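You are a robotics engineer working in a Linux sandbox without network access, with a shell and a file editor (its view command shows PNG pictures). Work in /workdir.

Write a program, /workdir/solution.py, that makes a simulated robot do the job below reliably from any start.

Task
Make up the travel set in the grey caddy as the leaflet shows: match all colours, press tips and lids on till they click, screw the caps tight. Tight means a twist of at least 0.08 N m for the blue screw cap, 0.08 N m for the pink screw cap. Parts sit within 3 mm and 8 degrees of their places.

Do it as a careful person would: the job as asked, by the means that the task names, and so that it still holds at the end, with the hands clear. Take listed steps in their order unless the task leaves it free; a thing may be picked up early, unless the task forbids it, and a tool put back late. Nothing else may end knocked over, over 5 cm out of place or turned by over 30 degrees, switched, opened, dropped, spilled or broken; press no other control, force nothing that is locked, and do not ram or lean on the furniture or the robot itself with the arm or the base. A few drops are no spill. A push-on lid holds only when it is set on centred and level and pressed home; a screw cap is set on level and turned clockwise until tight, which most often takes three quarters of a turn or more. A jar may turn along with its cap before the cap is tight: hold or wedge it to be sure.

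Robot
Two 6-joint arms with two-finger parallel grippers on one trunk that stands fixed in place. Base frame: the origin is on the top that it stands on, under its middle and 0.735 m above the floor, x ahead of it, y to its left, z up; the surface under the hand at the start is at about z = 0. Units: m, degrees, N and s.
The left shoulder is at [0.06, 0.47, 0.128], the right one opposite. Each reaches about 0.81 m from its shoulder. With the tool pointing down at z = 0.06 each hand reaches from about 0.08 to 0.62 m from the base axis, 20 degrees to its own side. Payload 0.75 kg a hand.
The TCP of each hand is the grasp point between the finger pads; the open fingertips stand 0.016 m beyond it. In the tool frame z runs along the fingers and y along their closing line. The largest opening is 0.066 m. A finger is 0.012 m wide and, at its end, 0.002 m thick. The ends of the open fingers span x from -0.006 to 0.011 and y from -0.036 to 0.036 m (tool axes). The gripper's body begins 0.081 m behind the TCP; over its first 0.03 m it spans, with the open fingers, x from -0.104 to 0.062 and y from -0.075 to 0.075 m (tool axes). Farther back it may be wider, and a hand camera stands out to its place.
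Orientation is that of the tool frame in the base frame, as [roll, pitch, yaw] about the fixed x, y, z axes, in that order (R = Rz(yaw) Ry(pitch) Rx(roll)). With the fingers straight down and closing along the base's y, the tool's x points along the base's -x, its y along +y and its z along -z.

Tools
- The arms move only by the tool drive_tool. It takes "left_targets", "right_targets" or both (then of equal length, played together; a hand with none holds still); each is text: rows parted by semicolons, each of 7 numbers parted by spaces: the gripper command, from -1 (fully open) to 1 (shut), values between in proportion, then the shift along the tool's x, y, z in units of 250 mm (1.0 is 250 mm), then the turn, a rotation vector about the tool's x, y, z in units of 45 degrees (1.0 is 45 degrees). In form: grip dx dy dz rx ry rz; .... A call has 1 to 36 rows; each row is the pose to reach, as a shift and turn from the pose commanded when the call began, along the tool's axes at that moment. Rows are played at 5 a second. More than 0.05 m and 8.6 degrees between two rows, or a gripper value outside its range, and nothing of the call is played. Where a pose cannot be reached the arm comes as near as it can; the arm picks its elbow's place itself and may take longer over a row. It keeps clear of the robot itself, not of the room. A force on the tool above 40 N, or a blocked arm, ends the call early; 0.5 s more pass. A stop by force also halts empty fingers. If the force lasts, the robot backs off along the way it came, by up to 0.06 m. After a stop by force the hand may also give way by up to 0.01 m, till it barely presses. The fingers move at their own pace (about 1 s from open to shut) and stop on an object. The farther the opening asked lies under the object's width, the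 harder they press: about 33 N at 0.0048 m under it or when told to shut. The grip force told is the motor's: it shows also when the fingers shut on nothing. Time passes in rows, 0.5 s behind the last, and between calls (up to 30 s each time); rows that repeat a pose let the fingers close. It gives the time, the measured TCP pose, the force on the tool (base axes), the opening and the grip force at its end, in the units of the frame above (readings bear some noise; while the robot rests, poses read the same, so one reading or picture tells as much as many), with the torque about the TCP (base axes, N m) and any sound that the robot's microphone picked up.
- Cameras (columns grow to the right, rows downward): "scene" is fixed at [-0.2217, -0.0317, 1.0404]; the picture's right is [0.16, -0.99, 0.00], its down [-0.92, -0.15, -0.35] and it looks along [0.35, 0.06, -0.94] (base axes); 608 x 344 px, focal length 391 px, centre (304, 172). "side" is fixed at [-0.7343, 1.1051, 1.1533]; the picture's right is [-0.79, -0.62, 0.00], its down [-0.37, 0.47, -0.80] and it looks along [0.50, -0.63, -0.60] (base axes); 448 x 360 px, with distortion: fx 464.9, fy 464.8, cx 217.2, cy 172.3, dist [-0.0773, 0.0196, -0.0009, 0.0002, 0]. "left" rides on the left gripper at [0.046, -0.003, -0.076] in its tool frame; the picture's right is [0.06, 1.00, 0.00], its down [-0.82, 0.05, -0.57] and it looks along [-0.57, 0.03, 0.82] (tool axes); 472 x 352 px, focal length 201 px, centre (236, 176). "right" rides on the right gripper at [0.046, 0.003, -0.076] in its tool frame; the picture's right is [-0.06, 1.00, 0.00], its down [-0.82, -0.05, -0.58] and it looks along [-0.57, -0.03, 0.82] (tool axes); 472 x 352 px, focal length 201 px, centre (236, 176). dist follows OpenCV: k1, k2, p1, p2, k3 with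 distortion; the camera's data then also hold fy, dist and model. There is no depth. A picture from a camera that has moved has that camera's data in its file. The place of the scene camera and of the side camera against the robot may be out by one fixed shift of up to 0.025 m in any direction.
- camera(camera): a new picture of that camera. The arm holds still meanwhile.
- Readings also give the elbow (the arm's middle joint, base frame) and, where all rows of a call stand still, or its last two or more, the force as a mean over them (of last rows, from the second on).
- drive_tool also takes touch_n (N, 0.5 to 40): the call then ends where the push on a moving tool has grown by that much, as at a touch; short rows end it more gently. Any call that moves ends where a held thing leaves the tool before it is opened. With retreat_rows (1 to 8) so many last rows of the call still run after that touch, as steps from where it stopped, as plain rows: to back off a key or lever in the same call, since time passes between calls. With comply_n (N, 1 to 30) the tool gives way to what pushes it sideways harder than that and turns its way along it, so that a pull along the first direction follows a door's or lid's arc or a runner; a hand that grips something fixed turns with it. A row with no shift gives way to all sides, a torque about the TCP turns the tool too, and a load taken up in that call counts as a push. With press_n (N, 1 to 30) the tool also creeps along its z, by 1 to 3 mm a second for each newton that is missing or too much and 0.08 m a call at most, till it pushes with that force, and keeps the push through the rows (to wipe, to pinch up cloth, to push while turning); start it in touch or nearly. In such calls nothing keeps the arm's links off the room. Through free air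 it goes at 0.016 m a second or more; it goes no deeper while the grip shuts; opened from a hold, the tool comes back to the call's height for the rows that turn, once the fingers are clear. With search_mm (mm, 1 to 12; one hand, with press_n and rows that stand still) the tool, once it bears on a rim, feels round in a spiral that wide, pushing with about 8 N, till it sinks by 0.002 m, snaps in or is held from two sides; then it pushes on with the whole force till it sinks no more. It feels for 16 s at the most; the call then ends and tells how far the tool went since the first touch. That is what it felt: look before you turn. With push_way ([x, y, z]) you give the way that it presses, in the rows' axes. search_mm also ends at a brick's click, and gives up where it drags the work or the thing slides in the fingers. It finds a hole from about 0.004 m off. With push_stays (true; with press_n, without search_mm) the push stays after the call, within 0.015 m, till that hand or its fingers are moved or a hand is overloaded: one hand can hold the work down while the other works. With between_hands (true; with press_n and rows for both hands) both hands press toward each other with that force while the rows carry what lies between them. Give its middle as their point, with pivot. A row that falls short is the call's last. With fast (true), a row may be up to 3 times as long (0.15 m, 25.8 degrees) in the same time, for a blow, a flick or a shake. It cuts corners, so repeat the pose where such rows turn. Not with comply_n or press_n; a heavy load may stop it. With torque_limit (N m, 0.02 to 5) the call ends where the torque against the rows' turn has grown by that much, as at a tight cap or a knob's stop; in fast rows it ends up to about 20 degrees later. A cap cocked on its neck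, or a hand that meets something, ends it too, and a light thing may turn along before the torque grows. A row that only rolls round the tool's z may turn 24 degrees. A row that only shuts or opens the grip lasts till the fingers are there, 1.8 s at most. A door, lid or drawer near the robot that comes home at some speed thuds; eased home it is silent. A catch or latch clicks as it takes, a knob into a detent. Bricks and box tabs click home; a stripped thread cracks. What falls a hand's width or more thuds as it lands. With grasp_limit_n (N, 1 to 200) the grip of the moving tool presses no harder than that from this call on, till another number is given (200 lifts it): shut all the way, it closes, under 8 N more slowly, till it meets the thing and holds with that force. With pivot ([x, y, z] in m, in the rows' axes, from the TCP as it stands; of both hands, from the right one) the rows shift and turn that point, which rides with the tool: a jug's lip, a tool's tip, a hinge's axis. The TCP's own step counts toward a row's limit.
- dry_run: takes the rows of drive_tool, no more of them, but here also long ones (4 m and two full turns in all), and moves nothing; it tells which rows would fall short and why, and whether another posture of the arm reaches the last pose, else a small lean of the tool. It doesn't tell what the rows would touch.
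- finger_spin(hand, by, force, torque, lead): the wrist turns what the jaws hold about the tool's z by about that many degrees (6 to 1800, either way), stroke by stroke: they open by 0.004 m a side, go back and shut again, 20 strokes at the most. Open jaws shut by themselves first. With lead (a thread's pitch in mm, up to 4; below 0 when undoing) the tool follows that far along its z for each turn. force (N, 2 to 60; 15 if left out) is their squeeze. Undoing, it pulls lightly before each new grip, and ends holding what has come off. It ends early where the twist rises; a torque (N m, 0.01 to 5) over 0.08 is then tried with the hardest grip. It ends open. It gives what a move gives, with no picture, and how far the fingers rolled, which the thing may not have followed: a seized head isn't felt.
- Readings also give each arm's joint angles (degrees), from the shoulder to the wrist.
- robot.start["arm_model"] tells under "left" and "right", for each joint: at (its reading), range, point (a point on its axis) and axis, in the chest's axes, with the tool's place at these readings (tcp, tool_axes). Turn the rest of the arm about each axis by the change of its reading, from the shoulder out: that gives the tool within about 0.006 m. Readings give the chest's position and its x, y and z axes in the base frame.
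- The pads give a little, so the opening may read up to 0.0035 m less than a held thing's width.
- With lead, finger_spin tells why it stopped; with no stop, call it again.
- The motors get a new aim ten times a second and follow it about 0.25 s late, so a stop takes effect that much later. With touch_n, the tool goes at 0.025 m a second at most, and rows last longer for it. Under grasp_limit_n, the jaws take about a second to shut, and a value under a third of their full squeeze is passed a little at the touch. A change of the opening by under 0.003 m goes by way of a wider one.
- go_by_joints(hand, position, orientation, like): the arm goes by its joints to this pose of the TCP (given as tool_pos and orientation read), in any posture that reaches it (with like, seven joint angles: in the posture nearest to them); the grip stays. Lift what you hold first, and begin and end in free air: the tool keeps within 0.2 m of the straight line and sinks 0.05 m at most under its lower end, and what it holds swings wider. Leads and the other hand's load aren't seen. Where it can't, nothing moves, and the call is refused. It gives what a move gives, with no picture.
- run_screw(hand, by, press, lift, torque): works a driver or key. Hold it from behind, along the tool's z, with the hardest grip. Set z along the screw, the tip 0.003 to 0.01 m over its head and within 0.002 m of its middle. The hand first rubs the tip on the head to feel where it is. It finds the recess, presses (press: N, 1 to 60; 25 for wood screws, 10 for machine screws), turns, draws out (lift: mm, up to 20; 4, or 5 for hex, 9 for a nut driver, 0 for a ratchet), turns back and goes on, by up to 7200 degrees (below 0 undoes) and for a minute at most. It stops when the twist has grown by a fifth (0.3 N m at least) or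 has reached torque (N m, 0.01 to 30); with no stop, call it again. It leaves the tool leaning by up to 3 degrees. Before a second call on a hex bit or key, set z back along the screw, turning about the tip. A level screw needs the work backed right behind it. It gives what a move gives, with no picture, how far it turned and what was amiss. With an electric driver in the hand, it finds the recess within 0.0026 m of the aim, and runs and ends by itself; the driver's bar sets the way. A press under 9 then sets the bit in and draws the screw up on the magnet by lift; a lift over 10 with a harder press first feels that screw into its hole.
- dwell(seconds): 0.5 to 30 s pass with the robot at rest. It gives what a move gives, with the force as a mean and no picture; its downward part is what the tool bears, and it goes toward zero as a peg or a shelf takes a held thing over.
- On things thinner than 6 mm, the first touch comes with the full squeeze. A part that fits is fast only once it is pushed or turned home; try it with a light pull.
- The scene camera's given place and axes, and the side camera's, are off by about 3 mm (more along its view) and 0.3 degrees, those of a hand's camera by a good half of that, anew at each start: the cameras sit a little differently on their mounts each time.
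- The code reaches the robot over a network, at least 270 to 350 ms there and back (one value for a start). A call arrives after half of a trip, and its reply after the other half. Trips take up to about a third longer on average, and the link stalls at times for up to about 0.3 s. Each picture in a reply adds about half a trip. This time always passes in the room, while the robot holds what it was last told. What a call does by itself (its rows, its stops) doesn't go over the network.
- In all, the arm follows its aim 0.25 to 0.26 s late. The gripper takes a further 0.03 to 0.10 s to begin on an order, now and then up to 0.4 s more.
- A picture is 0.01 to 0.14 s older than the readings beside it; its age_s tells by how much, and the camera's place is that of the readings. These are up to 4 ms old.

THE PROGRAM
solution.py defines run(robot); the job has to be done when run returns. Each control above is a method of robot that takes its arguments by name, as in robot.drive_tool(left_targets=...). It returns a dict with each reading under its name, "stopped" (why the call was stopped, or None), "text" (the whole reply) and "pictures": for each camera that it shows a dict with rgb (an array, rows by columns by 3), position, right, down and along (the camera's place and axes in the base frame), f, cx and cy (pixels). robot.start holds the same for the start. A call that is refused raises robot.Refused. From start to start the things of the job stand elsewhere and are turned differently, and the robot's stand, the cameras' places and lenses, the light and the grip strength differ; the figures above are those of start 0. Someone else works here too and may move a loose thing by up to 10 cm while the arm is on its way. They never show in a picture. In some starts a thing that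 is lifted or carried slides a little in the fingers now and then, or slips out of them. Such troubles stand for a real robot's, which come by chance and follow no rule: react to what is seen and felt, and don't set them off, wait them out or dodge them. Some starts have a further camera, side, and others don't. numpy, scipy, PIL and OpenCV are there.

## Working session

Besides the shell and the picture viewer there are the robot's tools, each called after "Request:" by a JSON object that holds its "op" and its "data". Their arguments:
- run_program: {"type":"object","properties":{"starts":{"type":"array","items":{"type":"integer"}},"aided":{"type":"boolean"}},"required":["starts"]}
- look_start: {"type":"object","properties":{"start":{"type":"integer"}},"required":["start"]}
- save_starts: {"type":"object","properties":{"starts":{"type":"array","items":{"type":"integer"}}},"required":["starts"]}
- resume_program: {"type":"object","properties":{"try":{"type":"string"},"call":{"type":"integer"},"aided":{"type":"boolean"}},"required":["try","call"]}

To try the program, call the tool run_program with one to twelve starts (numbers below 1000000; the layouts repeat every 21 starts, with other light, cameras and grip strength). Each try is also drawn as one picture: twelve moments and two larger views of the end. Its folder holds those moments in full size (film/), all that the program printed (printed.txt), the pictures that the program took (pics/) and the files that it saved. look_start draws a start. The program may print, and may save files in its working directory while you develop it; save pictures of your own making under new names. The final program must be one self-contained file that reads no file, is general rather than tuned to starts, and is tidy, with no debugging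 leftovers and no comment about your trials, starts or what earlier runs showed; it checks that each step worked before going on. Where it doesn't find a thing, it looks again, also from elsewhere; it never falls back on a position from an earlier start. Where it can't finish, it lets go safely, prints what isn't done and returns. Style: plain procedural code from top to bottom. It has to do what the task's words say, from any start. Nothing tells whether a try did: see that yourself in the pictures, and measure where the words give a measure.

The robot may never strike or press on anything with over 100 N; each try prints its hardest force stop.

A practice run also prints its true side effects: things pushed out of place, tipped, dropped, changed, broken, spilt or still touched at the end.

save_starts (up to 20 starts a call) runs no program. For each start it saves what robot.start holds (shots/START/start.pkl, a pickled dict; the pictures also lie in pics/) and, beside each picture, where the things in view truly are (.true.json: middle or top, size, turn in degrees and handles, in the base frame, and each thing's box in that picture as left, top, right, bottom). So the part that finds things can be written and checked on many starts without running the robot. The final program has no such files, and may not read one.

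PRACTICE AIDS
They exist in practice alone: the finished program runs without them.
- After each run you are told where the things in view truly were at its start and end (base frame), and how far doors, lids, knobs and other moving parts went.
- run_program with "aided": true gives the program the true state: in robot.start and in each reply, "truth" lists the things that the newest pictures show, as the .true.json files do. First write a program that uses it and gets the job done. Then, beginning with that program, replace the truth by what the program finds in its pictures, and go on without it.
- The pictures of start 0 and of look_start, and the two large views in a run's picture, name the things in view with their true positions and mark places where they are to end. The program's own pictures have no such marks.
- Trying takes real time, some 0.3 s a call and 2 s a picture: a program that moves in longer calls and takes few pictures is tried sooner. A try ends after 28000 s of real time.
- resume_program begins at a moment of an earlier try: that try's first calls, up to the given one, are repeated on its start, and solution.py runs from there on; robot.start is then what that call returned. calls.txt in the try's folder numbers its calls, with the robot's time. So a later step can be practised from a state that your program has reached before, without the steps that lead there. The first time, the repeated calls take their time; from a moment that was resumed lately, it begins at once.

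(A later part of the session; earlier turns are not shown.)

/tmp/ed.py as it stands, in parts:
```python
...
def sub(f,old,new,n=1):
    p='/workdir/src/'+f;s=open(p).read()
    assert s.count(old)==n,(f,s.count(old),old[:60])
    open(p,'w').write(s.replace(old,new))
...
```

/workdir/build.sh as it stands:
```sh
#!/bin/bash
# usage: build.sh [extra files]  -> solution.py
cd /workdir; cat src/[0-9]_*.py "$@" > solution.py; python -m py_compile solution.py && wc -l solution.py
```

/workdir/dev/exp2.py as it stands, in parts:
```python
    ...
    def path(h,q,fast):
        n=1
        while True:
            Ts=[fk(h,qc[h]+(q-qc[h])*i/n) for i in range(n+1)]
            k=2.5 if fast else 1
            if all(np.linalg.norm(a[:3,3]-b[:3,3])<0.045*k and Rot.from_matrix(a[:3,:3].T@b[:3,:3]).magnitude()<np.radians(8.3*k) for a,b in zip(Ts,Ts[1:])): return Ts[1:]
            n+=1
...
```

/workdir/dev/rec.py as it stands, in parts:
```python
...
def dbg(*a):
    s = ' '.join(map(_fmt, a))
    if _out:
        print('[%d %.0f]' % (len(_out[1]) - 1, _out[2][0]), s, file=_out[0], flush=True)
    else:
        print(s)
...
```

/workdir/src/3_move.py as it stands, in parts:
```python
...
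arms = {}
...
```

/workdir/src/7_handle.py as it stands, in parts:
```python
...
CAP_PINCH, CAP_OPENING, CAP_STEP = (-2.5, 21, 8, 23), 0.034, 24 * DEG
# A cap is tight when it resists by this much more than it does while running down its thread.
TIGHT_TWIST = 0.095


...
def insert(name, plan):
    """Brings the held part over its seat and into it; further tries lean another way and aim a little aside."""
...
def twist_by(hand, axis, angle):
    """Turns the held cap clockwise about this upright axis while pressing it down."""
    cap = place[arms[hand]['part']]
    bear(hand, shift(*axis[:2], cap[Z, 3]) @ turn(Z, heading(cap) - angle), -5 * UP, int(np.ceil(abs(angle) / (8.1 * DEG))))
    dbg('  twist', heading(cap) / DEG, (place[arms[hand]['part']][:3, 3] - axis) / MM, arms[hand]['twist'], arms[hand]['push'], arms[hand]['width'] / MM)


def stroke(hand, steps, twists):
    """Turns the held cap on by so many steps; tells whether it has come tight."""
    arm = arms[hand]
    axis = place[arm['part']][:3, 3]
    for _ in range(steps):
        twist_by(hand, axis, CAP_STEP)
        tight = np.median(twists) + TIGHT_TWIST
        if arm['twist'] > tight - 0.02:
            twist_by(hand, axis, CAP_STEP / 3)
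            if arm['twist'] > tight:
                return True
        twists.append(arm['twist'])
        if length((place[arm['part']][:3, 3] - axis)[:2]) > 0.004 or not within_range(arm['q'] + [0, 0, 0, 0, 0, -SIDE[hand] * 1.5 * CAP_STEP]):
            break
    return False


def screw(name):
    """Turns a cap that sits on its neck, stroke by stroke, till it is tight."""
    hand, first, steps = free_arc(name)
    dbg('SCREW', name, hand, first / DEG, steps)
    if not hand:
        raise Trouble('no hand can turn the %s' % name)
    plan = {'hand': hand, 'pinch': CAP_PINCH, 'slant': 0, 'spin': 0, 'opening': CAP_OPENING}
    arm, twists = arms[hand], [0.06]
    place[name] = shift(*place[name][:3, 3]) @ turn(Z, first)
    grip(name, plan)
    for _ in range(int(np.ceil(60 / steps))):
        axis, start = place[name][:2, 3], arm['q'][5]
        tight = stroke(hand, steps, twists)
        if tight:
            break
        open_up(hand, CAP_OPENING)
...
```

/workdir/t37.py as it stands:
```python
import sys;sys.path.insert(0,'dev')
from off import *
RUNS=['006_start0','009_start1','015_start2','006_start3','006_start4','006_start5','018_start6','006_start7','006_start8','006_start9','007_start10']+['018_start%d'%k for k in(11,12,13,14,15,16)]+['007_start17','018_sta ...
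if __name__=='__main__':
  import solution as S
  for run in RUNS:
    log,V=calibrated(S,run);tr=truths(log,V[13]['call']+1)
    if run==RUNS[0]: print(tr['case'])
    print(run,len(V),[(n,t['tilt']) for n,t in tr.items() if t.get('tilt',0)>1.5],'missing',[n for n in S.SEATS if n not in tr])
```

```bash
cd /workdir; cat /tmp/ed.py; cat > /tmp/e1.py <<'E'
import sys; sys.path.insert(0,'/tmp')
from ed import *
sub('7_handle.py','''    for _ in range(steps):
        twist_by(hand, axis, CAP_STEP)
        tight = np.median(twists) + TIGHT_TWIST
        if arm['twist'] > tight - 0.02:
            twist_by(hand, axis, CAP_STEP / 3)
            if arm['twist'] > tight:
                return True
        twists.append(arm['twist'])
''','''    while steps > 0.1:
        share = 1 / 3 if twists[-1] > np.median(twists) + TWIST_SCATTER + 0.02 else 1
        twist_by(hand, axis, share * CAP_STEP)
        steps -= share
        twists.append(arm['twist'])
        if np.clip(twists[-4:] - np.median(twists) - TWIST_SCATTER, 0, TIGHT_TWIST - 0.005).sum() > TIGHT_TWIST:
            return True
''')
sub('7_handle.py','''# A cap is tight when it resists by this much more than it does while running down its thread.
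TIGHT_TWIST = 0.095
''','''# A running cap's twist reads about this much, give or take the scatter. It is tight when the last readings lie that far beyond, in sum.
RUNNING_TWIST, TWIST_SCATTER, TIGHT_TWIST = 0.06, 0.05, 0.125
''')
sub('7_handle.py',"arm, twists = arms[hand], [0.06]","arm, twists = arms[hand], [RUNNING_TWIST] * 5")
E
python3 /tmp/e1.py; cat > t106.py <<'E'
import glob,numpy as np
for f in sorted(glob.glob('runs/02[2369]*/dbg.txt')):
    seq=None
    for l in open(f):
        w=l.split()
        if 'SCREW' in l: seq=[]
        elif seq is not None and len(w)>3 and w[2]=='twist': seq.append(float(w[-3]))
        elif seq is not None and 'tight' in l or seq and 'TROUBLE' in l:
            t=[0.06]*5;at=None
            for i,x in enumerate(seq):
                t.append(x)
                if np.clip(t[-4:]-np.median(t)-0.05,0,0.12).sum()>0.125: at=i+1;break
            print('%s/%d m%d'%(at,len(seq),np.median(t)*100),end='; ')
            seq=None
E
python3 t106.py; sed -n 280,432p src/7_handle.py
```

```text
import sys
def sub(f,old,new,n=1):
    p='/workdir/src/'+f;s=open(p).read()
    assert s.count(old)==n,(f,s.count(old),old[:60])
    open(p,'w').write(s.replace(old,new))
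def between(f,a,b,new):
    p='/workdir/src/'+f;s=open(p).read()
    assert s.count(a)==1,(f,a,s.count(a));i=s.index(a);j=s.index(b,i+1)
    open(p,'w').write(s[:i]+new+s[j:])
31/31 m6; 31/31 m6; None/31 m6; 32/33 m6; 32/32 m6; None/31 m6; 31/31 m6; 31/31 m5; None/31 m6; 31/31 m6; 31/32 m7; 31/31 m6; 32/33 m6; 31/31 m5; None/31 m6; None/31 m6; 31/31 m6; 31/31 m6; 31/31 m6; 31/31 m6; 32/33 m7; 31/32 m6; 32/33 m6; 31/31 m7; None/31 m6; 31/31 m6; None/31 m5; 32/34 m6; 2/2 m6; None/31 m7; 31/31 m6; None/31 m6; 32/32 m6; 31/31 m6; None/31 m6; 31/31 m6; 31/31 m6; 31/31 m6; 31/32 m6; 31/31 m5; 32/34 m6; 31/32 m7; 31/34 m7; None/31 m6; 31/31 m5; 31/31 m6; None/31 m6; 33/34 m7; 32/32 m6; 31/31 m5; 31/32 m6; 31/31 m5; 31/32 m6; 32/34 m6; 2/2 m6; None/31 m6; None/31 m6; def between_pads(name, hold, plan):
    """A part's pose in the tool once the pads have squared it up."""
    pinch = np.array([plan['pinch'][0], 0, plan['pinch'][1]]) * MM
    own = rotated(inverse(hold), [0, 1, 0]) * [1, 1, 0]
    if kind(name) in ('bottle', 'mirror'):
        own = np.round(own)
    twist = np.cross(rotated(hold, unit(own)), [0, 1, 0])
    return nudged(hold @ shift(*pinch), np.r_[0, -mapped(hold, pinch)[Y], 0, twist]) @ shift(*-pinch)


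def sight_part(name, views):
    """Finds the part again in the close views on the way to it; those from before it has moved are dropped."""
    if status[name] == 'started':
        seen = any([height_in_seat(name, view) is not None for view in views])
    else:
        found = fit_loose(name, place[name], views, (7, 5, 3, 2, 1.5))
        if len(views) > 1 and name != 'mirror':
            kept = fit(name, found['pose'], views[-1:], (0.5, 0.5, 0.5, 0.2, 0.2, 0.5), centre_of(name, found['pose']), reaches=(3, 2, 1.5))
            latest = fit_loose(name, found['pose'], views[-1:], (9, 7, 5, 3, 2, 1.5))
            if latest['count'] > 1.35 * kept['count'] + 8:
                dbg('  MOVED', kept['count'], latest['count'])
                found, views[:] = latest, views[-1:]
        dbg('  loose', name, found['share'], found['count'], offset(found['pose'], place[name]) / [MM, MM, MM, DEG, DEG, DEG], 'tilt', lean(found['pose']) / DEG)
        seen = found['share'] > 0.4
        place[name] = found['pose'] if seen else place[name]
    if not seen:
        status[name] = 'lost'
        raise Trouble('the %s is not where it was' % name)


def shut_on(name, plan):
    """Shuts the fingers; where they catch a wider rim under the place meant, they try again a little farther up the part."""
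    hand = plan['hand']
    arm = arms[hand]
    stay(hand, 0.0)
    if arm['width'] / MM > plan['pinch'][3] + 1.5 and kind(name) in ('tip', 'case'):
        dbg('  gripped', arm['width'] / MM)
        stay(hand, plan['opening'])
        glide(hand, shift(*0.002 * place[name][:3, Z]) @ tool_pose(hand))
        sight_part(name, [look(hand)])
        stay(hand, 0.0)
    dbg('  gripped', arm['width'] / MM)
    if not -4 < arm['width'] / MM - plan['pinch'][3] < 1.5 or arm['width'] < 0.3 * MM:
        status[name] = 'lost'
        if arm['width'] < MM:
            session['offered'].discard(name)
        raise Trouble('the fingers have missed the %s' % name)
    hold = between_pads(name, inverse(tool_pose(hand)) @ place[name], plan)
    dbg('  hold', offset(hold, hold_of(plan['pinch'], plan['slant'], plan['spin'])) / [MM, MM, MM, DEG, DEG, DEG])
    arm.update(part=name, hold=hold, anchor=hold, grip=arm['width'], origin=place[name])


def grip(name, plan):
    """Closes in on the part, looking again at each stage, and shuts the fingers on it."""
    hand, planned = plan['hand'], grasp_pose(name, plan)
    session['tried'].append((name, planned))
    park(other_hand(hand))
    travel(hand, overhead(hand, planned @ shift(z=-0.04), plan['opening']), plan['opening'])
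    view = look(hand)
    if length(place[name][:3, 3] - place['caddy'][:3, 3]) < 0.14:
        refit_caddy(view)
    if not review_around(place[name][:3, 3], view):
        raise Trouble('things near the %s have moved' % name)
    views = list(side_looks(hand, planned @ shift(z=-0.04))) if name == 'mirror' else []
    travel(hand, joints_for(hand, grasp_pose(name, plan) @ shift(z=-0.04)))
    for back in (0.016, 0):
        views.append(look(hand))
        sight_part(name, views)
        change = offset(grasp_pose(name, plan), planned)
        if length(change[:3]) > 0.015 or length(change[3:]) > 12 * DEG:
            raise Trouble('the %s lies otherwise than it seemed' % name)
        glide(hand, grasp_pose(name, plan) @ shift(z=-back))
    for tries in (3, 2):
        trim(hand, grasp_pose(name, plan), [PAD_MIDDLE, 0, 0.012], 0.9 * MM, tries)
        landed = touching(hand)
        if landed:
            glide(hand, raised(tool_pose(hand), 0.001), free=False)
        sight_part(name, views + [look(hand)])
        miss = length((grasp_pose(name, plan) - tool_pose(hand))[:3, 3])
        if landed or miss < 1.5 * MM or miss > 0.006:
            break
    if arms[hand]['push'] > 9 or miss > 0.006:
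        raise Trouble('the fingers do not get round the %s' % name)
    shut_on(name, plan)


def open_up(hand, opening):
    follow(hand, arms[hand]['q'][None], free=False)
    arms[hand]['part'] = None
    stay(hand, opening)


def let_go(hand, opening):
    open_up(hand, opening)
    glide(hand, raised(tool_pose(hand), 0.04))


def set_down(hand, goal):
    """Leaves the held part at the goal."""
    arm = arms[hand]
    name = arm['part']
    travel(hand, overhead(hand, raised(goal, 0.035) @ inverse(arm['hold']), arm['width']))
    view = look(hand)
    refit_held(hand, view)
    if not review_around(goal[:3, 3], view) and distance(mapped(goal, SHAPES[name]['hull']), all_but(name, 'table', *HOLDERS), 0.02).min() < 0.02:
        raise Trouble('the place for the %s is taken' % name)
    travel(hand, joints_for(hand, raised(goal, 0.035) @ inverse(arm['hold'])))
    for level in (20, 8, 4, 0.5, -1.5, -3):
        if level > 4:
            glide(hand, raised(goal, level * MM) @ inverse(arm['hold']), 0.04)
        else:
            bear(hand, raised(goal, level * MM), -UP, 2)
        dbg('  down', offset(place[name], goal) / [MM, MM, MM, DEG, DEG, DEG], arm['push'])
        if arm['push'] > np.clip(level, 2.5, 6):
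            break
    let_go(hand, min(arm['width'] + 0.012, OPEN))
    place[name] = goal
    session['offered'].discard(name)
    review(name, look(hand))


def mouth_of(name, plan):
    return shift(*plan.get('aside', ())) @ seat_of(name) @ shift(z=SEATS[name][2] * MM) @ turn(Z, plan['turn'])


def sunk(name):
    return seat_of(name)[Z, 3] + SEATS[name][2] * MM - place[name][Z, 3]


def leaning(mouth, way, back, height, tilt):
    return nudged(mouth, np.r_[height * UP - back * way, tilt * np.cross(UP, way)])


def outward(hand, point):
    """The level direction in which the arm is stiffest."""
    return unit((point - SHOULDER[hand]) * [1, 1, 0])


def ways_in(name, plan):
    """Directions in which the part may lean on its way in, the best first."""
    hand, mouth = plan['hand'], mouth_of(name, plan)
    tilt, back, *_, corner = ENTRIES[kind(name)] * ENTRY_UNITS
    stiff = outward(hand, mouth[:3, 3])
    if corner:
        ways = rotated(turn(Z, np.array([corner, -corner, np.pi + corner, np.pi - corner])), mouth[:3, X])
    else:
        ways = rotated(turn(Z, np.arange(0, 360, 30) * DEG), stiff)
    seated = raised(mouth, -SEATS[name][2] * MM)
    tools = np.array([[leaning(mouth, way, back, height, tilt) for height in (0.02, 0.001)] + [seated] for way in ways]) @ inverse(arms[hand]['hold'])
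    costs = comfort(hand, tools, arms[hand]['width'], all_but(name), 3) + 2 * (1 - abs(ways @ stiff)) - 0.3 * ways @ stiff * (-1 if kind(name) == 'lid' else 1)
    if not np.isfinite(costs).any():
        raise Trouble('the %s cannot go in as it is held' % name)
    return ways[np.argsort(costs)[:np.isfinite(costs).sum()]]
```

```bash
cd /workdir; export OMP_NUM_THREADS=1 OPENBLAS_NUM_THREADS=1; ./build.sh dev/rec.py dev/aid.py; cat t39.py; ls shots | tr '\n' ' '; (time python3 t39.py 0 1 2 3 4 5 6 7 8 9 10 > /tmp/f1.txt 2>&1 &  python3 t39.py 11 12 13 14 15 16 17 18 19 20 > /tmp/f2.txt 2>&1; wait) 2>&1 | tail -3; cut -c1-200 /tmp/f1.txt /tmp/f2.txt | tail -50
```

```text
2489 solution.py
from t37 import *
import solution as S,os
np.set_printoptions(precision=1)
if not os.environ.get('V'): S.dbg=lambda *a:0
for k in map(int,sys.argv[1:]):
    run=RUNS[k];log,V=calibrated(S,run);V=V[:14];tr=truths(log,V[13]['call']+1);d=S.place['caddy'][:2,3]-tr['caddy']['centre'][:2]
    t0=time.time();S.locate_fixtures(V);t1=time.time();out=[]
    for n in('leaflet','left board','right board','mirror','applicator'):
        t=tr[n];T=S.place[n];F=T@S.inverse(S.LEAFLET_PANEL) if n=='leaflet' else T
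        e=(F[:3,3]-np.r_[d+t['centre'][:2],t['foot_top_z'][0]])*1000;y=(S.heading(F)/S.DEG-t['yaw']+180)%360-180
        if n=='applicator':y=0
        if np.abs(e).max()>8 or abs(y)>2.5 or os.environ.get('V'): out.append('   !! %s %s %.1f'%(n,e,y))
    for n in S.LOOSE:
        f=S.locate(n,V);t=tr.get(n)
        if not f: out.append('   !! %s none'%n);continue
        S.place[n]=T=f['pose'];s='%s views %d filled %.2f share %.2f count %.0f'%(n,f['views'],f['filled'],f['share'],f['count'])
        if not t: out.append('   ?? '+s+str(S.middle_of(n,T)));continue
        e=(S.middle_of(n,T)-np.r_[d,0]-t['centre'])*1000;tl=S.lean(T)/S.DEG;y=0
        if n=='case' or 'bottle' in n and tl<20: y=(S.heading(T)/S.DEG-t['yaw']+180)%360-180
        if 'bottle' in n: y=(y+45)%90-45
        bad=np.abs(e).max()>6.5 or abs(tl-t.get('tilt',0))>6 or abs(y)>6
        if bad or f['filled']<0.45 or f['share']<0.6 or os.environ.get('V'): out.append('   %s %s err %s tilt %.0f/%.0f yaw %.0f'%('!!' if bad else '  ',s,e,tl,t.get('tilt',0),y))
    print(k,run,'%.1fs %.1fs'%(t1-t0,time.time()-t1));print('\n'.join(out))
    pickle.dump(dict(S.place),open('v/place_%d.pkl'%k,'wb'))
0 1 10 11 12 13 14 15 16 17 18 19 2 3 4 5 6 7 8 9 real	2m36.144s
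user	2m34.631s
sys	0m0.686s
0 006_start0 2.6s 12.3s

1 009_start1 2.8s 11.7s

2 015_start2 2.8s 11.8s

3 006_start3 2.5s 12.4s

4 006_start4 2.9s 11.2s

5 006_start5 2.8s 9.4s
      blue cap views 13 filled 0.40 share 0.85 count 415 err [0.4 1.  0.5] tilt 90/91 yaw 0
6 018_start6 2.7s 9.7s

7 006_start7 2.7s 10.7s

8 006_start8 2.7s 10.1s

9 006_start9 2.5s 10.4s

10 007_start10 2.5s 10.2s

11 018_start11 2.6s 9.2s

12 018_start12 2.8s 9.9s

13 018_start13 2.7s 10.3s

14 018_start14 2.7s 10.1s

15 018_start15 3.0s 12.7s
   !! green lid views 7 filled 0.79 share 0.87 count 129 err [-4.3 -1.1  1.5] tilt 15/0 yaw 0
16 018_start16 2.4s 12.1s
      white lid views 8 filled 0.38 share 0.88 count 302 err [-0.5  0.2  0.8] tilt 0/0 yaw 0
17 007_start17 2.6s 11.0s

18 018_start18 2.7s 9.7s
   !! blue bottle views 3 filled 0.80 share 0.73 count 52 err [-2.4  1.5  0.9] tilt 0/0 yaw -9
   !! pink tip views 8 filled 0.87 share 0.55 count 83 err [ 1.6 -0.1  1.1] tilt 104/90 yaw 0
      green lid views 9 filled 0.86 share 0.56 count 130 err [-0.1 -0.9 -0. ] tilt 0/0 yaw 0
      white lid views 8 filled 0.33 share 0.82 count 259 err [-1.2 -0.5  1.1] tilt 0/0 yaw 0
19 018_start19 2.6s 11.7s

Traceback (most recent call last):
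  File "/workdir/t39.py", line 6, in <module>
    run=RUNS[k];log,V=calibrated(S,run);V=V[:14];tr=truths(log,V[13]['call']+1);d=S.place['caddy'][:2,3]-tr['caddy']['centre'][:2]
        ~~~~^^^
IndexError: list index out of range
```

Request:
{"op": "run_program", "data": {"starts": [112,113,114,115,116,117,118,119,120,121,122,123]}}

```text
start 112: the program ran to its end; ended at 877 s after 555 calls; force stops 0; side effects: none; picture: runs/030_start112/film.png
truly, at the start (base frame, m): travel caddy middle [0.132, -0.044, 0.014], turned -94.0 degrees; blue dropper bottle middle [-0.036, 0.159, 0.033], turned -34.0 degrees; pink dropper bottle middle [0.225, 0.366, 0.033], turned 15.0 degrees; flat lens case middle [0.037, -0.222, 0.016], turned -30.0 degrees; pocket mirror middle [0.206, -0.245, 0.037], turned -90.0 degrees; lens applicator middle [0.205, 0.175, 0.038], turned -90.0 degrees; blue dropper tip middle [0.194, 0.047, 0.006], turned 13.0 degrees; blue screw cap middle [0.155, 0.346, 0.016], turned 39.0 degrees; pink dropper tip middle [0.248, -0.007, 0.012], turned -105.0 degrees; pink screw cap middle [0.273, 0.244, 0.011], turned 90.0 degrees; white press lid middle [0.235, -0.062, 0.006], turned -81.0 degrees; green press lid middle [-0.004, -0.113, 0.006], turned 142.0 degrees; travel set leaflet middle [0.39, 0.005, 0.133], turned -92.0 degrees; first travel set parts board middle [0.14, 0.175, 0.01], turned -90.0 degrees; second travel set parts board middle [0.14, -0.245, 0.011], turned -90.0 degrees
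truly, at the end (base frame, m): travel caddy middle [0.135, -0.041, 0.014], turned -95.0 degrees; blue dropper bottle middle [0.164, 0.013, 0.041], turned -94.0 degrees; pink dropper bottle middle [0.159, -0.041, 0.041], turned -97.0 degrees; flat lens case middle [0.112, -0.011, 0.031], turned -95.0 degrees; pocket mirror middle [0.157, -0.096, 0.039], turned -94.0 degrees; lens applicator middle [0.107, -0.092, 0.038], turned -173.0 degrees; blue screw cap middle [0.164, 0.013, 0.079], turned -127.0 degrees; pink dropper tip middle [0.159, -0.041, 0.079], turned 23.0 degrees; pink screw cap middle [0.159, -0.041, 0.079], turned -128.0 degrees; white press lid middle [0.113, 0.007, 0.037], turned 172.0 degrees; green press lid middle [0.11, -0.029, 0.037], turned -149.0 degrees; second travel set parts board middle [0.14, -0.245, 0.011], turned -90.0 degrees; first travel set parts board middle [0.14, 0.176, 0.01], turned -90.0 degrees; travel set leaflet middle [0.39, 0.005, 0.133], turned -92.0 degrees
blue tip: the left arm was stopped: stopped in row 10 (left hand): the held thing left the tool; the commanded pose is now the measured one
blue tip: the left arm was stopped: stopped in row 4 (left hand): the held thing left the tool; the commanded pose is now the measured one
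The travel set is made up.

start 113: the program ran to its end; ended at 835 s after 541 calls; force stops 0; side effects: none; picture: runs/030_start113/film.png
truly, at the start (base frame, m): travel caddy middle [0.165, -0.034, 0.014], turned 78.0 degrees; blue dropper bottle middle [0.042, 0.161, 0.041], turned -6.0 degrees; pink dropper bottle middle [0.094, 0.196, 0.041], turned -93.0 degrees; flat lens case middle [0.213, -0.174, 0.017], turned -19.0 degrees; pocket mirror middle [0.206, -0.245, 0.037], turned -90.0 degrees; lens applicator middle [0.205, 0.175, 0.038], turned -90.0 degrees; blue dropper tip middle [0.006, -0.121, 0.012], turned 175.0 degrees; blue screw cap middle [0.17, 0.307, 0.016], turned 141.0 degrees; pink dropper tip middle [0.189, 0.089, 0.02], turned -79.0 degrees; pink screw cap middle [0.189, 0.394, 0.016], turned -146.0 degrees; white press lid middle [-0.006, -0.192, 0.006], turned 25.0 degrees; green press lid middle [0.101, -0.305, 0.014], turned 57.0 degrees; travel set leaflet middle [0.383, 0.014, 0.133], turned -86.0 degrees; first travel set parts board middle [0.14, 0.175, 0.01], turned -90.0 degrees; second travel set parts board middle [0.14, -0.245, 0.011], turned -90.0 degrees
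truly, at the end (base frame, m): travel caddy middle [0.167, -0.037, 0.014], turned 76.0 degrees; blue dropper bottle middle [0.131, -0.085, 0.041], turned -14.0 degrees; pink dropper bottle middle [0.143, -0.033, 0.041], turned 74.0 degrees; flat lens case middle [0.186, -0.071, 0.031], turned 76.0 degrees; pocket mirror middle [0.154, 0.02, 0.039], turned 77.0 degrees; lens applicator middle [0.202, 0.009, 0.038], turned -7.0 degrees; blue dropper tip middle [0.131, -0.085, 0.079], turned -41.0 degrees; blue screw cap middle [0.131, -0.085, 0.079], turned -105.0 degrees; pink dropper tip middle [0.143, -0.033, 0.079], turned 70.0 degrees; pink screw cap middle [0.143, -0.033, 0.079], turned -59.0 degrees; white press lid middle [0.182, -0.089, 0.037], turned 37.0 degrees; green press lid middle [0.19, -0.054, 0.037], turned -154.0 degrees; second travel set parts board middle [0.14, -0.245, 0.011], turned -90.0 degrees; first travel set parts board middle [0.139, 0.177, 0.01], turned -89.0 degrees; travel set leaflet middle [0.383, 0.014, 0.133], turned -86.0 degrees
white lid: the white lid is not where it was
The travel set is made up.

start 114: the program ran to its end; ended at 792 s after 499 calls; force stops 0; side effects: none; picture: runs/030_start114/film.png
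truly, at the start (base frame, m): travel caddy middle [0.148, 0.012, 0.014], turned -108.0 degrees; blue dropper bottle middle [-0.036, -0.107, 0.033], turned -125.0 degrees; pink dropper bottle middle [0.045, 0.296, 0.041], turned 64.0 degrees; flat lens case middle [0.022, -0.211, 0.014], turned 133.0 degrees; pocket mirror middle [0.206, -0.195, 0.037], turned -90.0 degrees; lens applicator middle [0.205, 0.225, 0.038], turned -90.0 degrees; blue dropper tip middle [0.015, 0.211, 0.006], turned -104.0 degrees; blue screw cap middle [0.105, 0.359, 0.016], turned 102.0 degrees; pink dropper tip middle [-0.022, 0.241, 0.012], turned 33.0 degrees; pink screw cap middle [0.159, 0.371, 0.016], turned -24.0 degrees; white press lid middle [0.095, -0.124, 0.014], turned 36.0 degrees; green press lid middle [0.186, -0.27, 0.014], turned -118.0 degrees; first travel set parts board middle [0.14, 0.225, 0.01], turned -90.0 degrees; second travel set parts board middle [0.14, -0.195, 0.011], turned -90.0 degrees
truly, at the end (base frame, m): travel caddy middle [0.149, 0.011, 0.014], turned -109.0 degrees; blue dropper bottle middle [0.191, 0.056, 0.041], turned -22.0 degrees; pink dropper bottle middle [0.173, 0.005, 0.041], turned -111.0 degrees; flat lens case middle [0.135, 0.047, 0.031], turned -109.0 degrees; pocket mirror middle [0.157, -0.048, 0.039], turned -109.0 degrees; lens applicator middle [0.109, -0.03, 0.038], turned 56.0 degrees; blue dropper tip middle [0.191, 0.056, 0.079], turned 125.0 degrees; blue screw cap middle [0.191, 0.056, 0.079], turned -94.0 degrees; pink dropper tip middle [0.173, 0.005, 0.079], turned -135.0 degrees; pink screw cap middle [0.173, 0.005, 0.079], turned 149.0 degrees; white press lid middle [0.141, 0.064, 0.037], turned 19.0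 degrees; green press lid middle [0.129, 0.03, 0.037], turned -12.0 degrees; first travel set parts board middle [0.14, 0.225, 0.01], turned -90.0 degrees; second travel set parts board middle [0.14, -0.195, 0.011], turned -90.0 degrees; travel set leaflet middle [0.389, 0.007, 0.133], turned -83.0 degrees
The travel set is made up.

start 115: the program ran to its end; ended at 1007 s after 656 calls; force stops 0; side effects: none; picture: runs/030_start115/film.png
truly, at the start (base frame, m): travel caddy middle [0.12, 0.022, 0.014], turned -84.0 degrees; blue dropper bottle middle [0.072, 0.167, 0.021], turned 164.0 degrees; pink dropper bottle middle [0.217, 0.033, 0.033], turned -74.0 degrees; flat lens case middle [0.077, -0.125, 0.019], turned 127.0 degrees; pocket mirror middle [0.206, -0.195, 0.037], turned -90.0 degrees; lens applicator middle [0.205, 0.225, 0.038], turned -90.0 degrees; blue dropper tip middle [0.003, 0.2, 0.012], turned 31.0 degrees; blue screw cap middle [0.268, 0.246, 0.011], turned 88.0 degrees; pink dropper tip middle [0.225, 0.343, 0.012], turned -47.0 degrees; pink screw cap middle [0.011, 0.243, 0.011], turned 82.0 degrees; white press lid middle [0.049, -0.331, 0.006], turned 42.0 degrees; green press lid middle [0.189, -0.278, 0.014], turned 76.0 degrees; first travel set parts board middle [0.14, 0.225, 0.01], turned -90.0 degrees; second travel set parts board middle [0.14, -0.195, 0.011], turned -90.0 degrees; travel set leaflet middle [0.392, 0.043, 0.133], turned -92.0 degrees
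truly, at the end (base frame, m): travel caddy middle [0.122, 0.026, 0.014], turned -83.0 degrees; blue dropper bottle middle [0.14, 0.084, 0.041], turned -83.0 degrees; pink dropper bottle middle [0.146, 0.031, 0.041], turned 7.0 degrees; flat lens case middle [0.093, 0.052, 0.031], turned -83.0 degrees; pocket mirror middle [0.155, -0.023, 0.039], turned -82.0 degrees; lens applicator middle [0.105, -0.028, 0.038], turned -102.0 degrees; blue dropper tip middle [0.14, 0.084, 0.079], turned 20.0 degrees; blue screw cap middle [0.14, 0.084, 0.079], turned -113.0 degrees; pink dropper tip middle [0.146, 0.031, 0.079], turned 42.0 degrees; pink screw cap middle [0.146, 0.031, 0.079], turned 170.0 degrees; white press lid middle [0.091, 0.069, 0.037], turned -84.0 degrees; green press lid middle [0.095, 0.034, 0.037], turned -147.0 degrees; first travel set parts board middle [0.139, 0.226, 0.01], turned -89.0 degrees; second travel set parts board middle [0.14, -0.195, 0.011], turned -90.0 degrees; travel set leaflet middle [0.408, 0.03, 0.133], turned -96.0 degrees
blue cap: the seat of the blue cap does not show
case: the caddy is not where it was
green lid: the green lid lies otherwise than it seemed
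The travel set is made up.

start 116: the program ran to its end; ended at 840 s after 525 calls; force stops 0; side effects: none; picture: runs/030_start116/film.png
truly, at the start (base frame, m): travel caddy middle [0.127, -0.052, 0.014], turned -95.0 degrees; blue dropper bottle middle [0.223, 0.102, 0.041], turned -163.0 degrees; pink dropper bottle middle [-0.038, 0.123, 0.033], turned -176.0 degrees; flat lens case middle [0.019, -0.192, 0.014], turned 152.0 degrees; pocket mirror middle [0.206, -0.245, 0.037], turned -90.0 degrees; lens applicator middle [0.205, 0.175, 0.038], turned -90.0 degrees; blue dropper tip middle [0.216, 0.141, 0.02], turned 103.0 degrees; blue screw cap middle [0.156, 0.224, 0.024], turned -152.0 degrees; pink dropper tip middle [0.082, 0.293, 0.012], turned 120.0 degrees; pink screw cap middle [0.247, 0.329, 0.016], turned 116.0 degrees; white press lid middle [0.148, -0.299, 0.014], turned 68.0 degrees; green press lid middle [-0.054, -0.232, 0.006], turned -80.0 degrees; travel set leaflet middle [0.364, 0.018, 0.133], turned -91.0 degrees; first travel set parts board middle [0.14, 0.175, 0.01], turned -90.0 degrees; second travel set parts board middle [0.14, -0.245, 0.011], turned -90.0 degrees
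truly, at the end (base frame, m): travel caddy middle [0.126, -0.042, 0.014], turned -97.0 degrees; blue dropper bottle middle [0.156, 0.011, 0.041], turned -97.0 degrees; pink dropper bottle middle [0.15, -0.043, 0.041], turned -7.0 degrees; flat lens case middle [0.104, -0.011, 0.031], turned -97.0 degrees; pocket mirror middle [0.146, -0.097, 0.039], turned -96.0 degrees; lens applicator middle [0.096, -0.091, 0.038], turned -174.0 degrees; blue screw cap middle [0.156, 0.011, 0.079], turned 150.0 degrees; pink screw cap middle [0.15, -0.043, 0.079], turned -31.0 degrees; white press lid middle [0.106, 0.007, 0.037], turned 105.0 degrees; green press lid middle [0.102, -0.029, 0.037], turned 26.0 degrees; second travel set parts board middle [0.14, -0.245, 0.011], turned -90.0 degrees; first travel set parts board middle [0.14, 0.176, 0.01], turned -90.0 degrees; travel set leaflet middle [0.364, 0.018, 0.133], turned -91.0 degrees
pink bottle: things near the pink bottle have moved
The travel set is made up.

start 117: the program ran to its end; ended at 872 s after 564 calls; force stops 0; side effects: none; picture: runs/030_start117/film.png
truly, at the start (base frame, m): travel caddy middle [0.15, -0.043, 0.014], turned -90.0 degrees; blue dropper bottle middle [0.009, 0.324, 0.033], turned -158.0 degrees; pink dropper bottle middle [0.142, 0.056, 0.034], turned -90.0 degrees; flat lens case middle [0.04, -0.144, 0.012], turned -3.0 degrees; pocket mirror middle [0.206, -0.245, 0.037], turned -90.0 degrees; lens applicator middle [0.181, 0.174, 0.038], turned -88.0 degrees; blue dropper tip middle [0.24, 0.178, 0.006], turned 71.0 degrees; blue screw cap middle [0.106, 0.324, 0.016], turned -38.0 degrees; pink dropper tip middle [0.247, -0.061, 0.012],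 turned 89.0 degrees; pink screw cap middle [0.147, 0.256, 0.024], turned -54.0 degrees; white press lid middle [0.225, -0.32, 0.014], turned -59.0 degrees; green press lid middle [0.393, -0.321, 0.006], turned -156.0 degrees; travel set leaflet middle [0.383, -0.023, 0.133], turned -89.0 degrees; second travel set parts board middle [0.14, -0.245, 0.011], turned -90.0 degrees; first travel set parts board middle [0.116, 0.172, 0.01], turned -88.0 degrees
truly, at the end (base frame, m): travel caddy middle [0.149, -0.036, 0.014], turned -89.0 degrees; blue dropper bottle middle [0.171, 0.021, 0.041], turned 91.0 degrees; pink dropper bottle middle [0.173, -0.033, 0.041], turned 179.0 degrees; flat lens case middle [0.122, -0.008, 0.031], turned -89.0 degrees; pocket mirror middle [0.177, -0.088, 0.039], turned -89.0 degrees; lens applicator middle [0.125, -0.089, 0.038], turned -5.0 degrees; blue dropper tip middle [0.171, 0.021, 0.079], turned 26.0 degrees; blue screw cap middle [0.171, 0.021, 0.079], turned -145.0 degrees; pink screw cap middle [0.173, -0.033, 0.079], turned 138.0 degrees; white press lid middle [0.122, 0.01, 0.037], turned 123.0 degrees; green press lid middle [0.123, -0.026, 0.037], turned -134.0 degrees; second travel set parts board middle [0.14, -0.245, 0.011], turned -90.0 degrees; first travel set parts board middle [0.114, 0.174, 0.01], turned -88.0 degrees; travel set leaflet middle [0.383, -0.023, 0.133], turned -89.0 degrees
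The travel set is made up.

start 118: the program ran to its end; ended at 861 s after 572 calls; force stops 0; side effects: none; picture: runs/030_start118/film.png
truly, at the start (base frame, m): travel caddy middle [0.137, 0.0, 0.014], turned -85.0 degrees; blue dropper bottle middle [0.271, 0.225, 0.031], turned -177.0 degrees; pink dropper bottle middle [0.132, 0.367, 0.033], turned -63.0 degrees; flat lens case middle [0.072, -0.289, 0.017], turned 38.0 degrees; pocket mirror middle [0.214, -0.212, 0.037], turned -89.0 degrees; lens applicator middle [0.205, 0.225, 0.038], turned -90.0 degrees; blue dropper tip middle [0.007, 0.252, 0.006], turned -99.0 degrees; blue screw cap middle [0.055, 0.202, 0.024], turned 24.0 degrees; pink dropper tip middle [0.169, 0.192, 0.02], turned -87.0 degrees; pink screw cap middle [0.121, 0.141, 0.024], turned 36.0 degrees; white press lid middle [0.242, -0.055, 0.006], turned -93.0 degrees; green press lid middle [0.238, 0.066, 0.006], turned 164.0 degrees; travel set leaflet middle [0.374, 0.036, 0.133], turned -90.0 degrees; first travel set parts board middle [0.14, 0.225, 0.01], turned -90.0 degrees; second travel set parts board middle [0.148, -0.213, 0.011], turned -89.0 degrees
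truly, at the end (base frame, m): travel caddy middle [0.139, 0.003, 0.014], turned -85.0 degrees; blue dropper bottle middle [0.158, 0.061, 0.041], turned -85.0 degrees; pink dropper bottle middle [0.163, 0.007, 0.041], turned 4.0 degrees; flat lens case middle [0.111, 0.03, 0.031], turned -85.0 degrees; pocket mirror middle [0.169, -0.046, 0.039], turned -84.0 degrees; lens applicator middle [0.12, -0.05, 0.038], turned -71.0 degrees; blue dropper tip middle [0.158, 0.061, 0.079], turned 16.0 degrees; blue screw cap middle [0.158, 0.061, 0.079], turned -134.0 degrees; pink dropper tip middle [0.163, 0.007, 0.079], turned -46.0 degrees; pink screw cap middle [0.163, 0.007, 0.079], turned -28.0 degrees; white press lid middle [0.109, 0.048, 0.037], turned -149.0 degrees; green press lid middle [0.112, 0.012, 0.037], turned -96.0 degrees; first travel set parts board middle [0.14, 0.225, 0.01], turned -90.0 degrees; second travel set parts board middle [0.147, -0.214, 0.011], turned -89.0 degrees; travel set leaflet middle [0.374, 0.036, 0.133], turned -90.0 degrees
blue tip: the fingers have missed the blue tip
The travel set is made up.

start 119: the program ran to its end; ended at 796 s after 529 calls; force stops 0; side effects: none; picture: runs/030_start119/film.png
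truly, at the start (base frame, m): travel caddy middle [0.167, -0.08, 0.014], turned 1.0 degrees; blue dropper bottle middle [0.205, 0.214, 0.041], turned -120.0 degrees; pink dropper bottle middle [0.076, 0.257, 0.041], turned 119.0 degrees; flat lens case middle [0.205, -0.318, 0.017], turned 87.0 degrees; pocket mirror middle [0.207, -0.24, 0.037], turned -91.0 degrees; lens applicator middle [0.205, 0.175, 0.038], turned -90.0 degrees; blue dropper tip middle [0.266, 0.251, 0.006], turned -35.0 degrees; blue screw cap middle [-0.055, 0.075, 0.016], turned -117.0 degrees; pink dropper tip middle [0.14, 0.301, 0.012], turned -13.0 degrees; pink screw cap middle [0.243, 0.041, 0.016], turned -165.0 degrees; white press lid middle [0.155, 0.044, 0.006], turned 161.0 degrees; green press lid middle [0.0, -0.116, 0.006], turned 158.0 degrees; travel set leaflet middle [0.386, -0.005, 0.133], turned -86.0 degrees; first travel set parts board middle [0.14, 0.175, 0.01], turned -90.0 degrees; second travel set parts board middle [0.141, -0.239, 0.011], turned -91.0 degrees
truly, at the end (base frame, m): travel caddy middle [0.168, -0.079, 0.014], turned 0.0 degrees; blue dropper bottle middle [0.112, -0.055, 0.041], turned -1.0 degrees; pink dropper bottle middle [0.166, -0.055, 0.041], turned -1.0 degrees; flat lens case middle [0.139, -0.105, 0.031], turned 0.0 degrees; pocket mirror middle [0.22, -0.053, 0.039], turned 0.0 degrees; lens applicator middle [0.22, -0.103, 0.038], turned -17.0 degrees; blue dropper tip middle [0.112, -0.055, 0.079], turned 51.0 degrees; blue screw cap middle [0.112, -0.055, 0.079], turned 123.0 degrees; pink dropper tip middle [0.166, -0.055, 0.079], turned 100.0 degrees; pink screw cap middle [0.166, -0.055, 0.079], turned -107.0 degrees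; white press lid middle [0.121, -0.105, 0.037], turned -93.0 degrees; green press lid middle [0.157, -0.105, 0.037], turned 124.0 degrees; second travel set parts board middle [0.141, -0.239, 0.011], turned -91.0 degrees; first travel set parts board middle [0.139, 0.176, 0.01], turned -90.0 degrees; travel set leaflet middle [0.386, -0.005, 0.133], turned -86.0 degrees
The travel set is made up.

start 120: the program ran to its end; ended at 827 s after 531 calls; force stops 0; side effects: none; picture: runs/030_start120/film.png
truly, at the start (base frame, m): travel caddy middle [0.141, -0.028, 0.014], turned -92.0 degrees; blue dropper bottle middle [0.043, 0.132, 0.041], turned 12.0 degrees; pink dropper bottle middle [0.231, 0.348, 0.033], turned -112.0 degrees; flat lens case middle [0.018, -0.265, 0.009], turned -88.0 degrees; pocket mirror middle [0.206, -0.245, 0.037], turned -90.0 degrees; lens applicator middle [0.205, 0.175, 0.038], turned -90.0 degrees; blue screw cap middle [0.136, 0.321, 0.016], turned 99.0 degrees; pink dropper tip middle [0.266, 0.283, 0.006], turned 118.0 degrees; pink screw cap middle [0.263, 0.237, 0.011], turned 92.0 degrees; white press lid middle [0.009, -0.131, 0.006], turned -42.0 degrees; green press lid middle [0.139, -0.313, 0.014], turned -105.0 degrees; travel set leaflet middle [0.367, -0.04, 0.133], turned -92.0 degrees; first travel set parts board middle [0.14, 0.175, 0.01], turned -90.0 degrees; second travel set parts board middle [0.14, -0.245, 0.011], turned -90.0 degrees
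truly, at the end (base frame, m): travel caddy middle [0.143, -0.024, 0.014], turned -92.0 degrees; blue dropper bottle middle [0.169, 0.031, 0.041], turned -2.0 degrees; pink dropper bottle middle [0.167, -0.023, 0.041], turned -5.0 degrees; flat lens case middle [0.118, 0.006, 0.031], turned -92.0 degrees; pocket mirror middle [0.167, -0.077, 0.039], turned -92.0 degrees; lens applicator middle [0.118, -0.075, 0.038], turned 60.0 degrees; blue screw cap middle [0.169, 0.031, 0.079], turned 55.0 degrees; pink screw cap middle [0.167, -0.022, 0.079], turned -7.0 degrees; white press lid middle [0.119, 0.024, 0.037], turned -91.0 degrees; green press lid middle [0.118, -0.012, 0.037], turned 89.0 degrees; second travel set parts board middle [0.139, -0.245, 0.011], turned -90.0 degrees; first travel set parts board middle [0.139, 0.176, 0.01], turned -90.0 degrees; travel set leaflet middle [0.367, -0.04, 0.133], turned -92.0 degrees
The travel set is made up.

start 121: the program ran to its end; ended at 789 s after 524 calls; force stops 0; side effects: none; picture: runs/030_start121/film.png
truly, at the start (base frame, m): travel caddy middle [0.158, -0.056, 0.014], turned -89.0 degrees; blue dropper bottle middle [0.179, 0.135, 0.041], turned 178.0 degrees; pink dropper bottle middle [0.223, 0.059, 0.033], turned 175.0 degrees; flat lens case middle [0.021, -0.262, 0.014], turned -50.0 degrees; pocket mirror middle [0.206, -0.245, 0.037], turned -90.0 degrees; lens applicator middle [0.205, 0.175, 0.038], turned -90.0 degrees; blue dropper tip middle [0.035, -0.132, 0.012], turned 6.0 degrees; blue screw cap middle [0.125, 0.311, 0.016], turned 107.0 degrees; pink dropper tip middle [0.218, 0.23, 0.02], turned -139.0 degrees; pink screw cap middle [0.067,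 0.197, 0.024], turned -40.0 degrees; white press lid middle [0.102, -0.266, 0.014], turned -52.0 degrees; green press lid middle [0.196, -0.339, 0.011], turned -132.0 degrees; second travel set parts board middle [0.14, -0.245, 0.011], turned -90.0 degrees; first travel set parts board middle [0.14, 0.175, 0.01], turned -90.0 degrees
truly, at the end (base frame, m): travel caddy middle [0.158, -0.051, 0.014], turned -88.0 degrees; blue dropper bottle middle [0.179, 0.006, 0.041], turned -178.0 degrees; pink dropper bottle middle [0.181, -0.049, 0.041], turned -178.0 degrees; flat lens case middle [0.131, -0.024, 0.031], turned -88.0 degrees; pocket mirror middle [0.186, -0.102, 0.039], turned -87.0 degrees; lens applicator middle [0.136, -0.105, 0.038], turned -31.0 degrees; blue dropper tip middle [0.179, 0.006, 0.079], turned 46.0 degrees; blue screw cap middle [0.179, 0.006, 0.079], turned 47.0 degrees; pink dropper tip middle [0.181, -0.049, 0.079], turned 61.0 degrees; pink screw cap middle [0.181, -0.049, 0.079], turned 38.0 degrees; white press lid middle [0.13, -0.006, 0.037], turned 92.0 degrees; green press lid middle [0.131, -0.042, 0.037], turned 70.0 degrees; second travel set parts board middle [0.14, -0.245, 0.011], turned -90.0 degrees; first travel set parts board middle [0.139, 0.176, 0.01], turned -90.0 degrees; travel set leaflet middle [0.371, -0.01, 0.133], turned -90.0 degrees
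The travel set is made up.

start 122: the program ran to its end; ended at 1226 s after 709 calls; force stops 0; side effects: ts blue tip on the floor; picture: runs/030_start122/film.png
truly, at the start (base frame, m): travel caddy middle [0.151, -0.042, 0.014], turned -90.0 degrees; blue dropper bottle middle [-0.009, 0.279, 0.013], turned -75.0 degrees; pink dropper bottle middle [0.226, 0.389, 0.033], turned 116.0 degrees; flat lens case middle [0.021, -0.156, 0.013], turned 122.0 degrees; pocket mirror middle [0.206, -0.245, 0.037], turned -90.0 degrees; lens applicator middle [0.205, 0.175, 0.038], turned -90.0 degrees; blue dropper tip middle [0.18, 0.059, 0.006], turned 117.0 degrees; blue screw cap middle [0.032, 0.317, 0.016], turned 159.0 degrees; pink screw cap middle [0.002, 0.166, 0.016], turned -119.0 degrees; white press lid middle [0.094, -0.338, 0.011], turned -166.0 degrees; green press lid middle [0.204, -0.303, 0.014], turned -62.0 degrees; travel set leaflet middle [0.387, 0.016, 0.133], turned -89.0 degrees; second travel set parts board middle [0.14, -0.245, 0.011], turned -90.0 degrees; first travel set parts board middle [0.14, 0.175, 0.01], turned -90.0 degrees
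truly, at the end (base frame, m): travel caddy middle [0.153, -0.037, 0.014], turned -92.0 degrees; blue dropper bottle middle [0.179, 0.019, 0.041], turned -92.0 degrees; pink dropper bottle middle [0.177, -0.035, 0.041], turned 178.0 degrees; flat lens case middle [0.128, -0.007, 0.031], turned -92.0 degrees; pocket mirror middle [0.177, -0.09, 0.039], turned -91.0 degrees; lens applicator middle [0.127, -0.088, 0.038], turned -74.0 degrees; blue screw cap middle [0.031, 0.317, 0.016], turned 158.0 degrees; pink screw cap middle [0.177, -0.035, 0.079], turned -79.0 degrees; white press lid middle [0.129, 0.011, 0.037], turned -13.0 degrees; green press lid middle [0.128, -0.025, 0.037], turned 49.0 degrees; second travel set parts board middle [0.141, -0.245, 0.011], turned -90.0 degrees; first travel set parts board middle [0.14, 0.176, 0.01], turned -90.0 degrees; travel set leaflet middle [0.387, 0.016, 0.133], turned -89.0 degrees
blue tip: the blue tip has slipped out
blue tip: the fingers have missed the blue tip
blue tip: the blue tip is not to be seen
blue tip: the blue tip is not to be seen
blue tip: the blue tip is not to be seen
Not done: blue tip, blue cap

start 123: the program ran to its end; ended at 918 s after 612 calls; force stops 0; side effects: none; picture: runs/030_start123/film.png
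truly, at the start (base frame, m): travel caddy middle [0.136, -0.046, 0.014], turned -88.0 degrees; blue dropper bottle middle [-0.041, 0.072, 0.033], turned -75.0 degrees; pink dropper bottle middle [0.055, 0.231, 0.041], turned -55.0 degrees; flat lens case middle [0.018, -0.202, 0.009], turned 103.0 degrees; pocket mirror middle [0.21, -0.253, 0.037], turned -91.0 degrees; lens applicator middle [0.205, 0.175, 0.038], turned -90.0 degrees; blue dropper tip middle [0.22, -0.039, 0.012], turned -156.0 degrees; blue screw cap middle [-0.047, 0.207, 0.016], turned -152.0 degrees; pink dropper tip middle [0.269, 0.1, 0.007], turned -66.0 degrees; pink screw cap middle [0.105, 0.23, 0.024], turned 169.0 degrees; white press lid middle [0.156, -0.269, 0.014], turned -106.0 degrees; green press lid middle [0.237, -0.115, 0.006], turned 86.0 degrees; travel set leaflet middle [0.382, -0.035, 0.133], turned -88.0 degrees; first travel set parts board middle [0.14, 0.175, 0.01], turned -90.0 degrees; second travel set parts board middle [0.144, -0.251, 0.011], turned -91.0 degrees
truly, at the end (base frame, m): travel caddy middle [0.139, -0.042, 0.014], turned -87.0 degrees; blue dropper bottle middle [0.161, 0.015, 0.041], turned -178.0 degrees; pink dropper bottle middle [0.163, -0.039, 0.041], turned -90.0 degrees; flat lens case middle [0.113, -0.015, 0.031], turned -88.0 degrees; pocket mirror middle [0.169, -0.093, 0.039], turned -88.0 degrees; lens applicator middle [0.118, -0.096, 0.038], turned 175.0 degrees; blue dropper tip middle [0.161, 0.015, 0.079], turned 46.0 degrees; blue screw cap middle [0.161, 0.015, 0.079], turned 151.0 degrees; pink dropper tip middle [0.163, -0.039, 0.079], turned 52.0 degrees; pink screw cap middle [0.163, -0.039, 0.079], turned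 -20.0 degrees; white press lid middle [0.112, 0.003, 0.037], turned -87.0 degrees; green press lid middle [0.113, -0.033, 0.037], turned -25.0 degrees; second travel set parts board middle [0.144, -0.251, 0.011], turned -91.0 degrees; first travel set parts board middle [0.14, 0.176, 0.01], turned -90.0 degrees; travel set leaflet middle [0.382, -0.035, 0.133], turned -88.0 degrees
pink bottle: the left arm was stopped: stopped in row 9 (left hand): the held thing left the tool; the commanded pose is now the measured one
The travel set is made up.
```

```bash
cd /workdir; grep -n "TROUBLE\|SLID\|EARLY\|MOVED\|SHOVE (\|pop\|thud\|crack\|REFUSED\|stopped\|PLAN" runs/030_start122/dbg.txt | cut -c1-330 | head -20
```

```text
15:[48 70] PLAN blue bottle cost=2.28 effort=1.10 hand=left slant=0.84 spin=4.71 opening=0.04 release=0.04 turn=0.00 (0 38 7 26) from [-9.9 278.4 13.6] 89.99
45:[75 139] PLAN pink bottle cost=0.09 effort=0.08 hand=left slant=0.00 spin=4.71 opening=0.04 release=0.04 turn=-3.14 (0 38 7 26) from [226.0 389.3 33.6] 0.18
78:[106 186] PLAN blue tip cost=8.63 effort=2.41 hand=left slant=1.88 spin=0.00 opening=0.03 release=0.02 turn=4.71 stop=[328.5 362.0 9.4 104.0] (0 8 4 14.50) from [179.9 57.9 6.9] 104.07
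97:[128 228] PLAN blue tip cost=4.21 effort=1.80 hand=left slant=1.26 spin=0.00 opening=0.03 release=0.02 turn=5.76 (0 17 2 11) from [340.6 356.9 6.7] 104.01
107:[139 242] TROUBLE blue tip the blue tip has slipped out
109:[141 245] PLAN pink tip cost=0.23 effort=0.13 hand=left slant=0.21 spin=0.26 opening=0.03 release=0.02 turn=4.71 (0 15.50 3 11) from [143.0 317.7 13.4] 0.18
162:[189 316] PLAN blue tip cost=10.53 effort=0.31 hand=left slant=-1.88 spin=3.14 opening=0.03 release=0.02 turn=-1.57 stop=[92.5 228.9 17.4 104.0] (0 17 2 11) from [245.2 372.8 6.3] 104.02
186:[215 360] PLAN blue tip cost=4.17 effort=1.76 hand=left slant=1.26 spin=0.00 opening=0.03 release=0.02 turn=5.76 (0 17 2 11) from [99.2 219.3 14.4] 103.88
198:[225 375] TROUBLE blue tip the fingers have missed the blue tip
199:[226 376]    > drive_tool heard: thud, thud, thud
246:[293 499] TROUBLE blue tip the blue tip is not to be seen
294:[362 625] TROUBLE blue tip the blue tip is not to be seen
342:[433 789] TROUBLE blue tip the blue tip is not to be seen
345:[433 789] PLAN pink cap cost=0.01 effort=0.00 hand=left slant=0.00 spin=0.00 opening=0.04 release=0.03 turn=3.67 (0 21 8 23) from [4.8 167.6 12.7] 0.17
451:[527 938] PLAN case cost=0.08 effort=0.04 hand=right slant=0.21 spin=0.79 opening=0.04 release=0.03 turn=0.00 (18 14 2.50 24) from [22.9 -158.4 12.6] 9.59
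480:[556 984] PLAN green lid cost=1.17 effort=0.39 hand=right slant=0.21 spin=4.45 opening=0.05 release=0.04 turn=-2.09 (0 5.50 1.50 29) from [204.4 -301.3 12.7] 0.05
517:[587 1034] PLAN white lid cost=6.45 effort=1.75 hand=right slant=-0.84 spin=2.88 opening=0.05 release=0.04 turn=-1.83 stop=[360.0 -420.0 0.0 0.0] (0 5.50 1.50 29) from [93.9 -338.6 11.7] 21.04
535:[610 1076] PLAN white lid cost=0.24 effort=0.01 hand=right slant=0.00 spin=3.14 opening=0.05 release=0.04 turn=0.00 (0 6.50 4 29) from [359.8 -418.8 5.8] 0.12
570:[641 1125] PLAN mirror cost=0.01 effort=0.00 hand=right slant=0.00 spin=3.14 opening=0.02 release=0.01 turn=0.00 (0 33 7 4) from [206.4 -247.2 35.7] 0.63
603:[675 1172] PLAN applicator cost=0.12 effort=0.09 hand=left slant=0.21 spin=0.00 opening=0.03 release=0.02 turn=1.05 (0 36 6 12) from [204.6 175.3 38.9] 0.32
```

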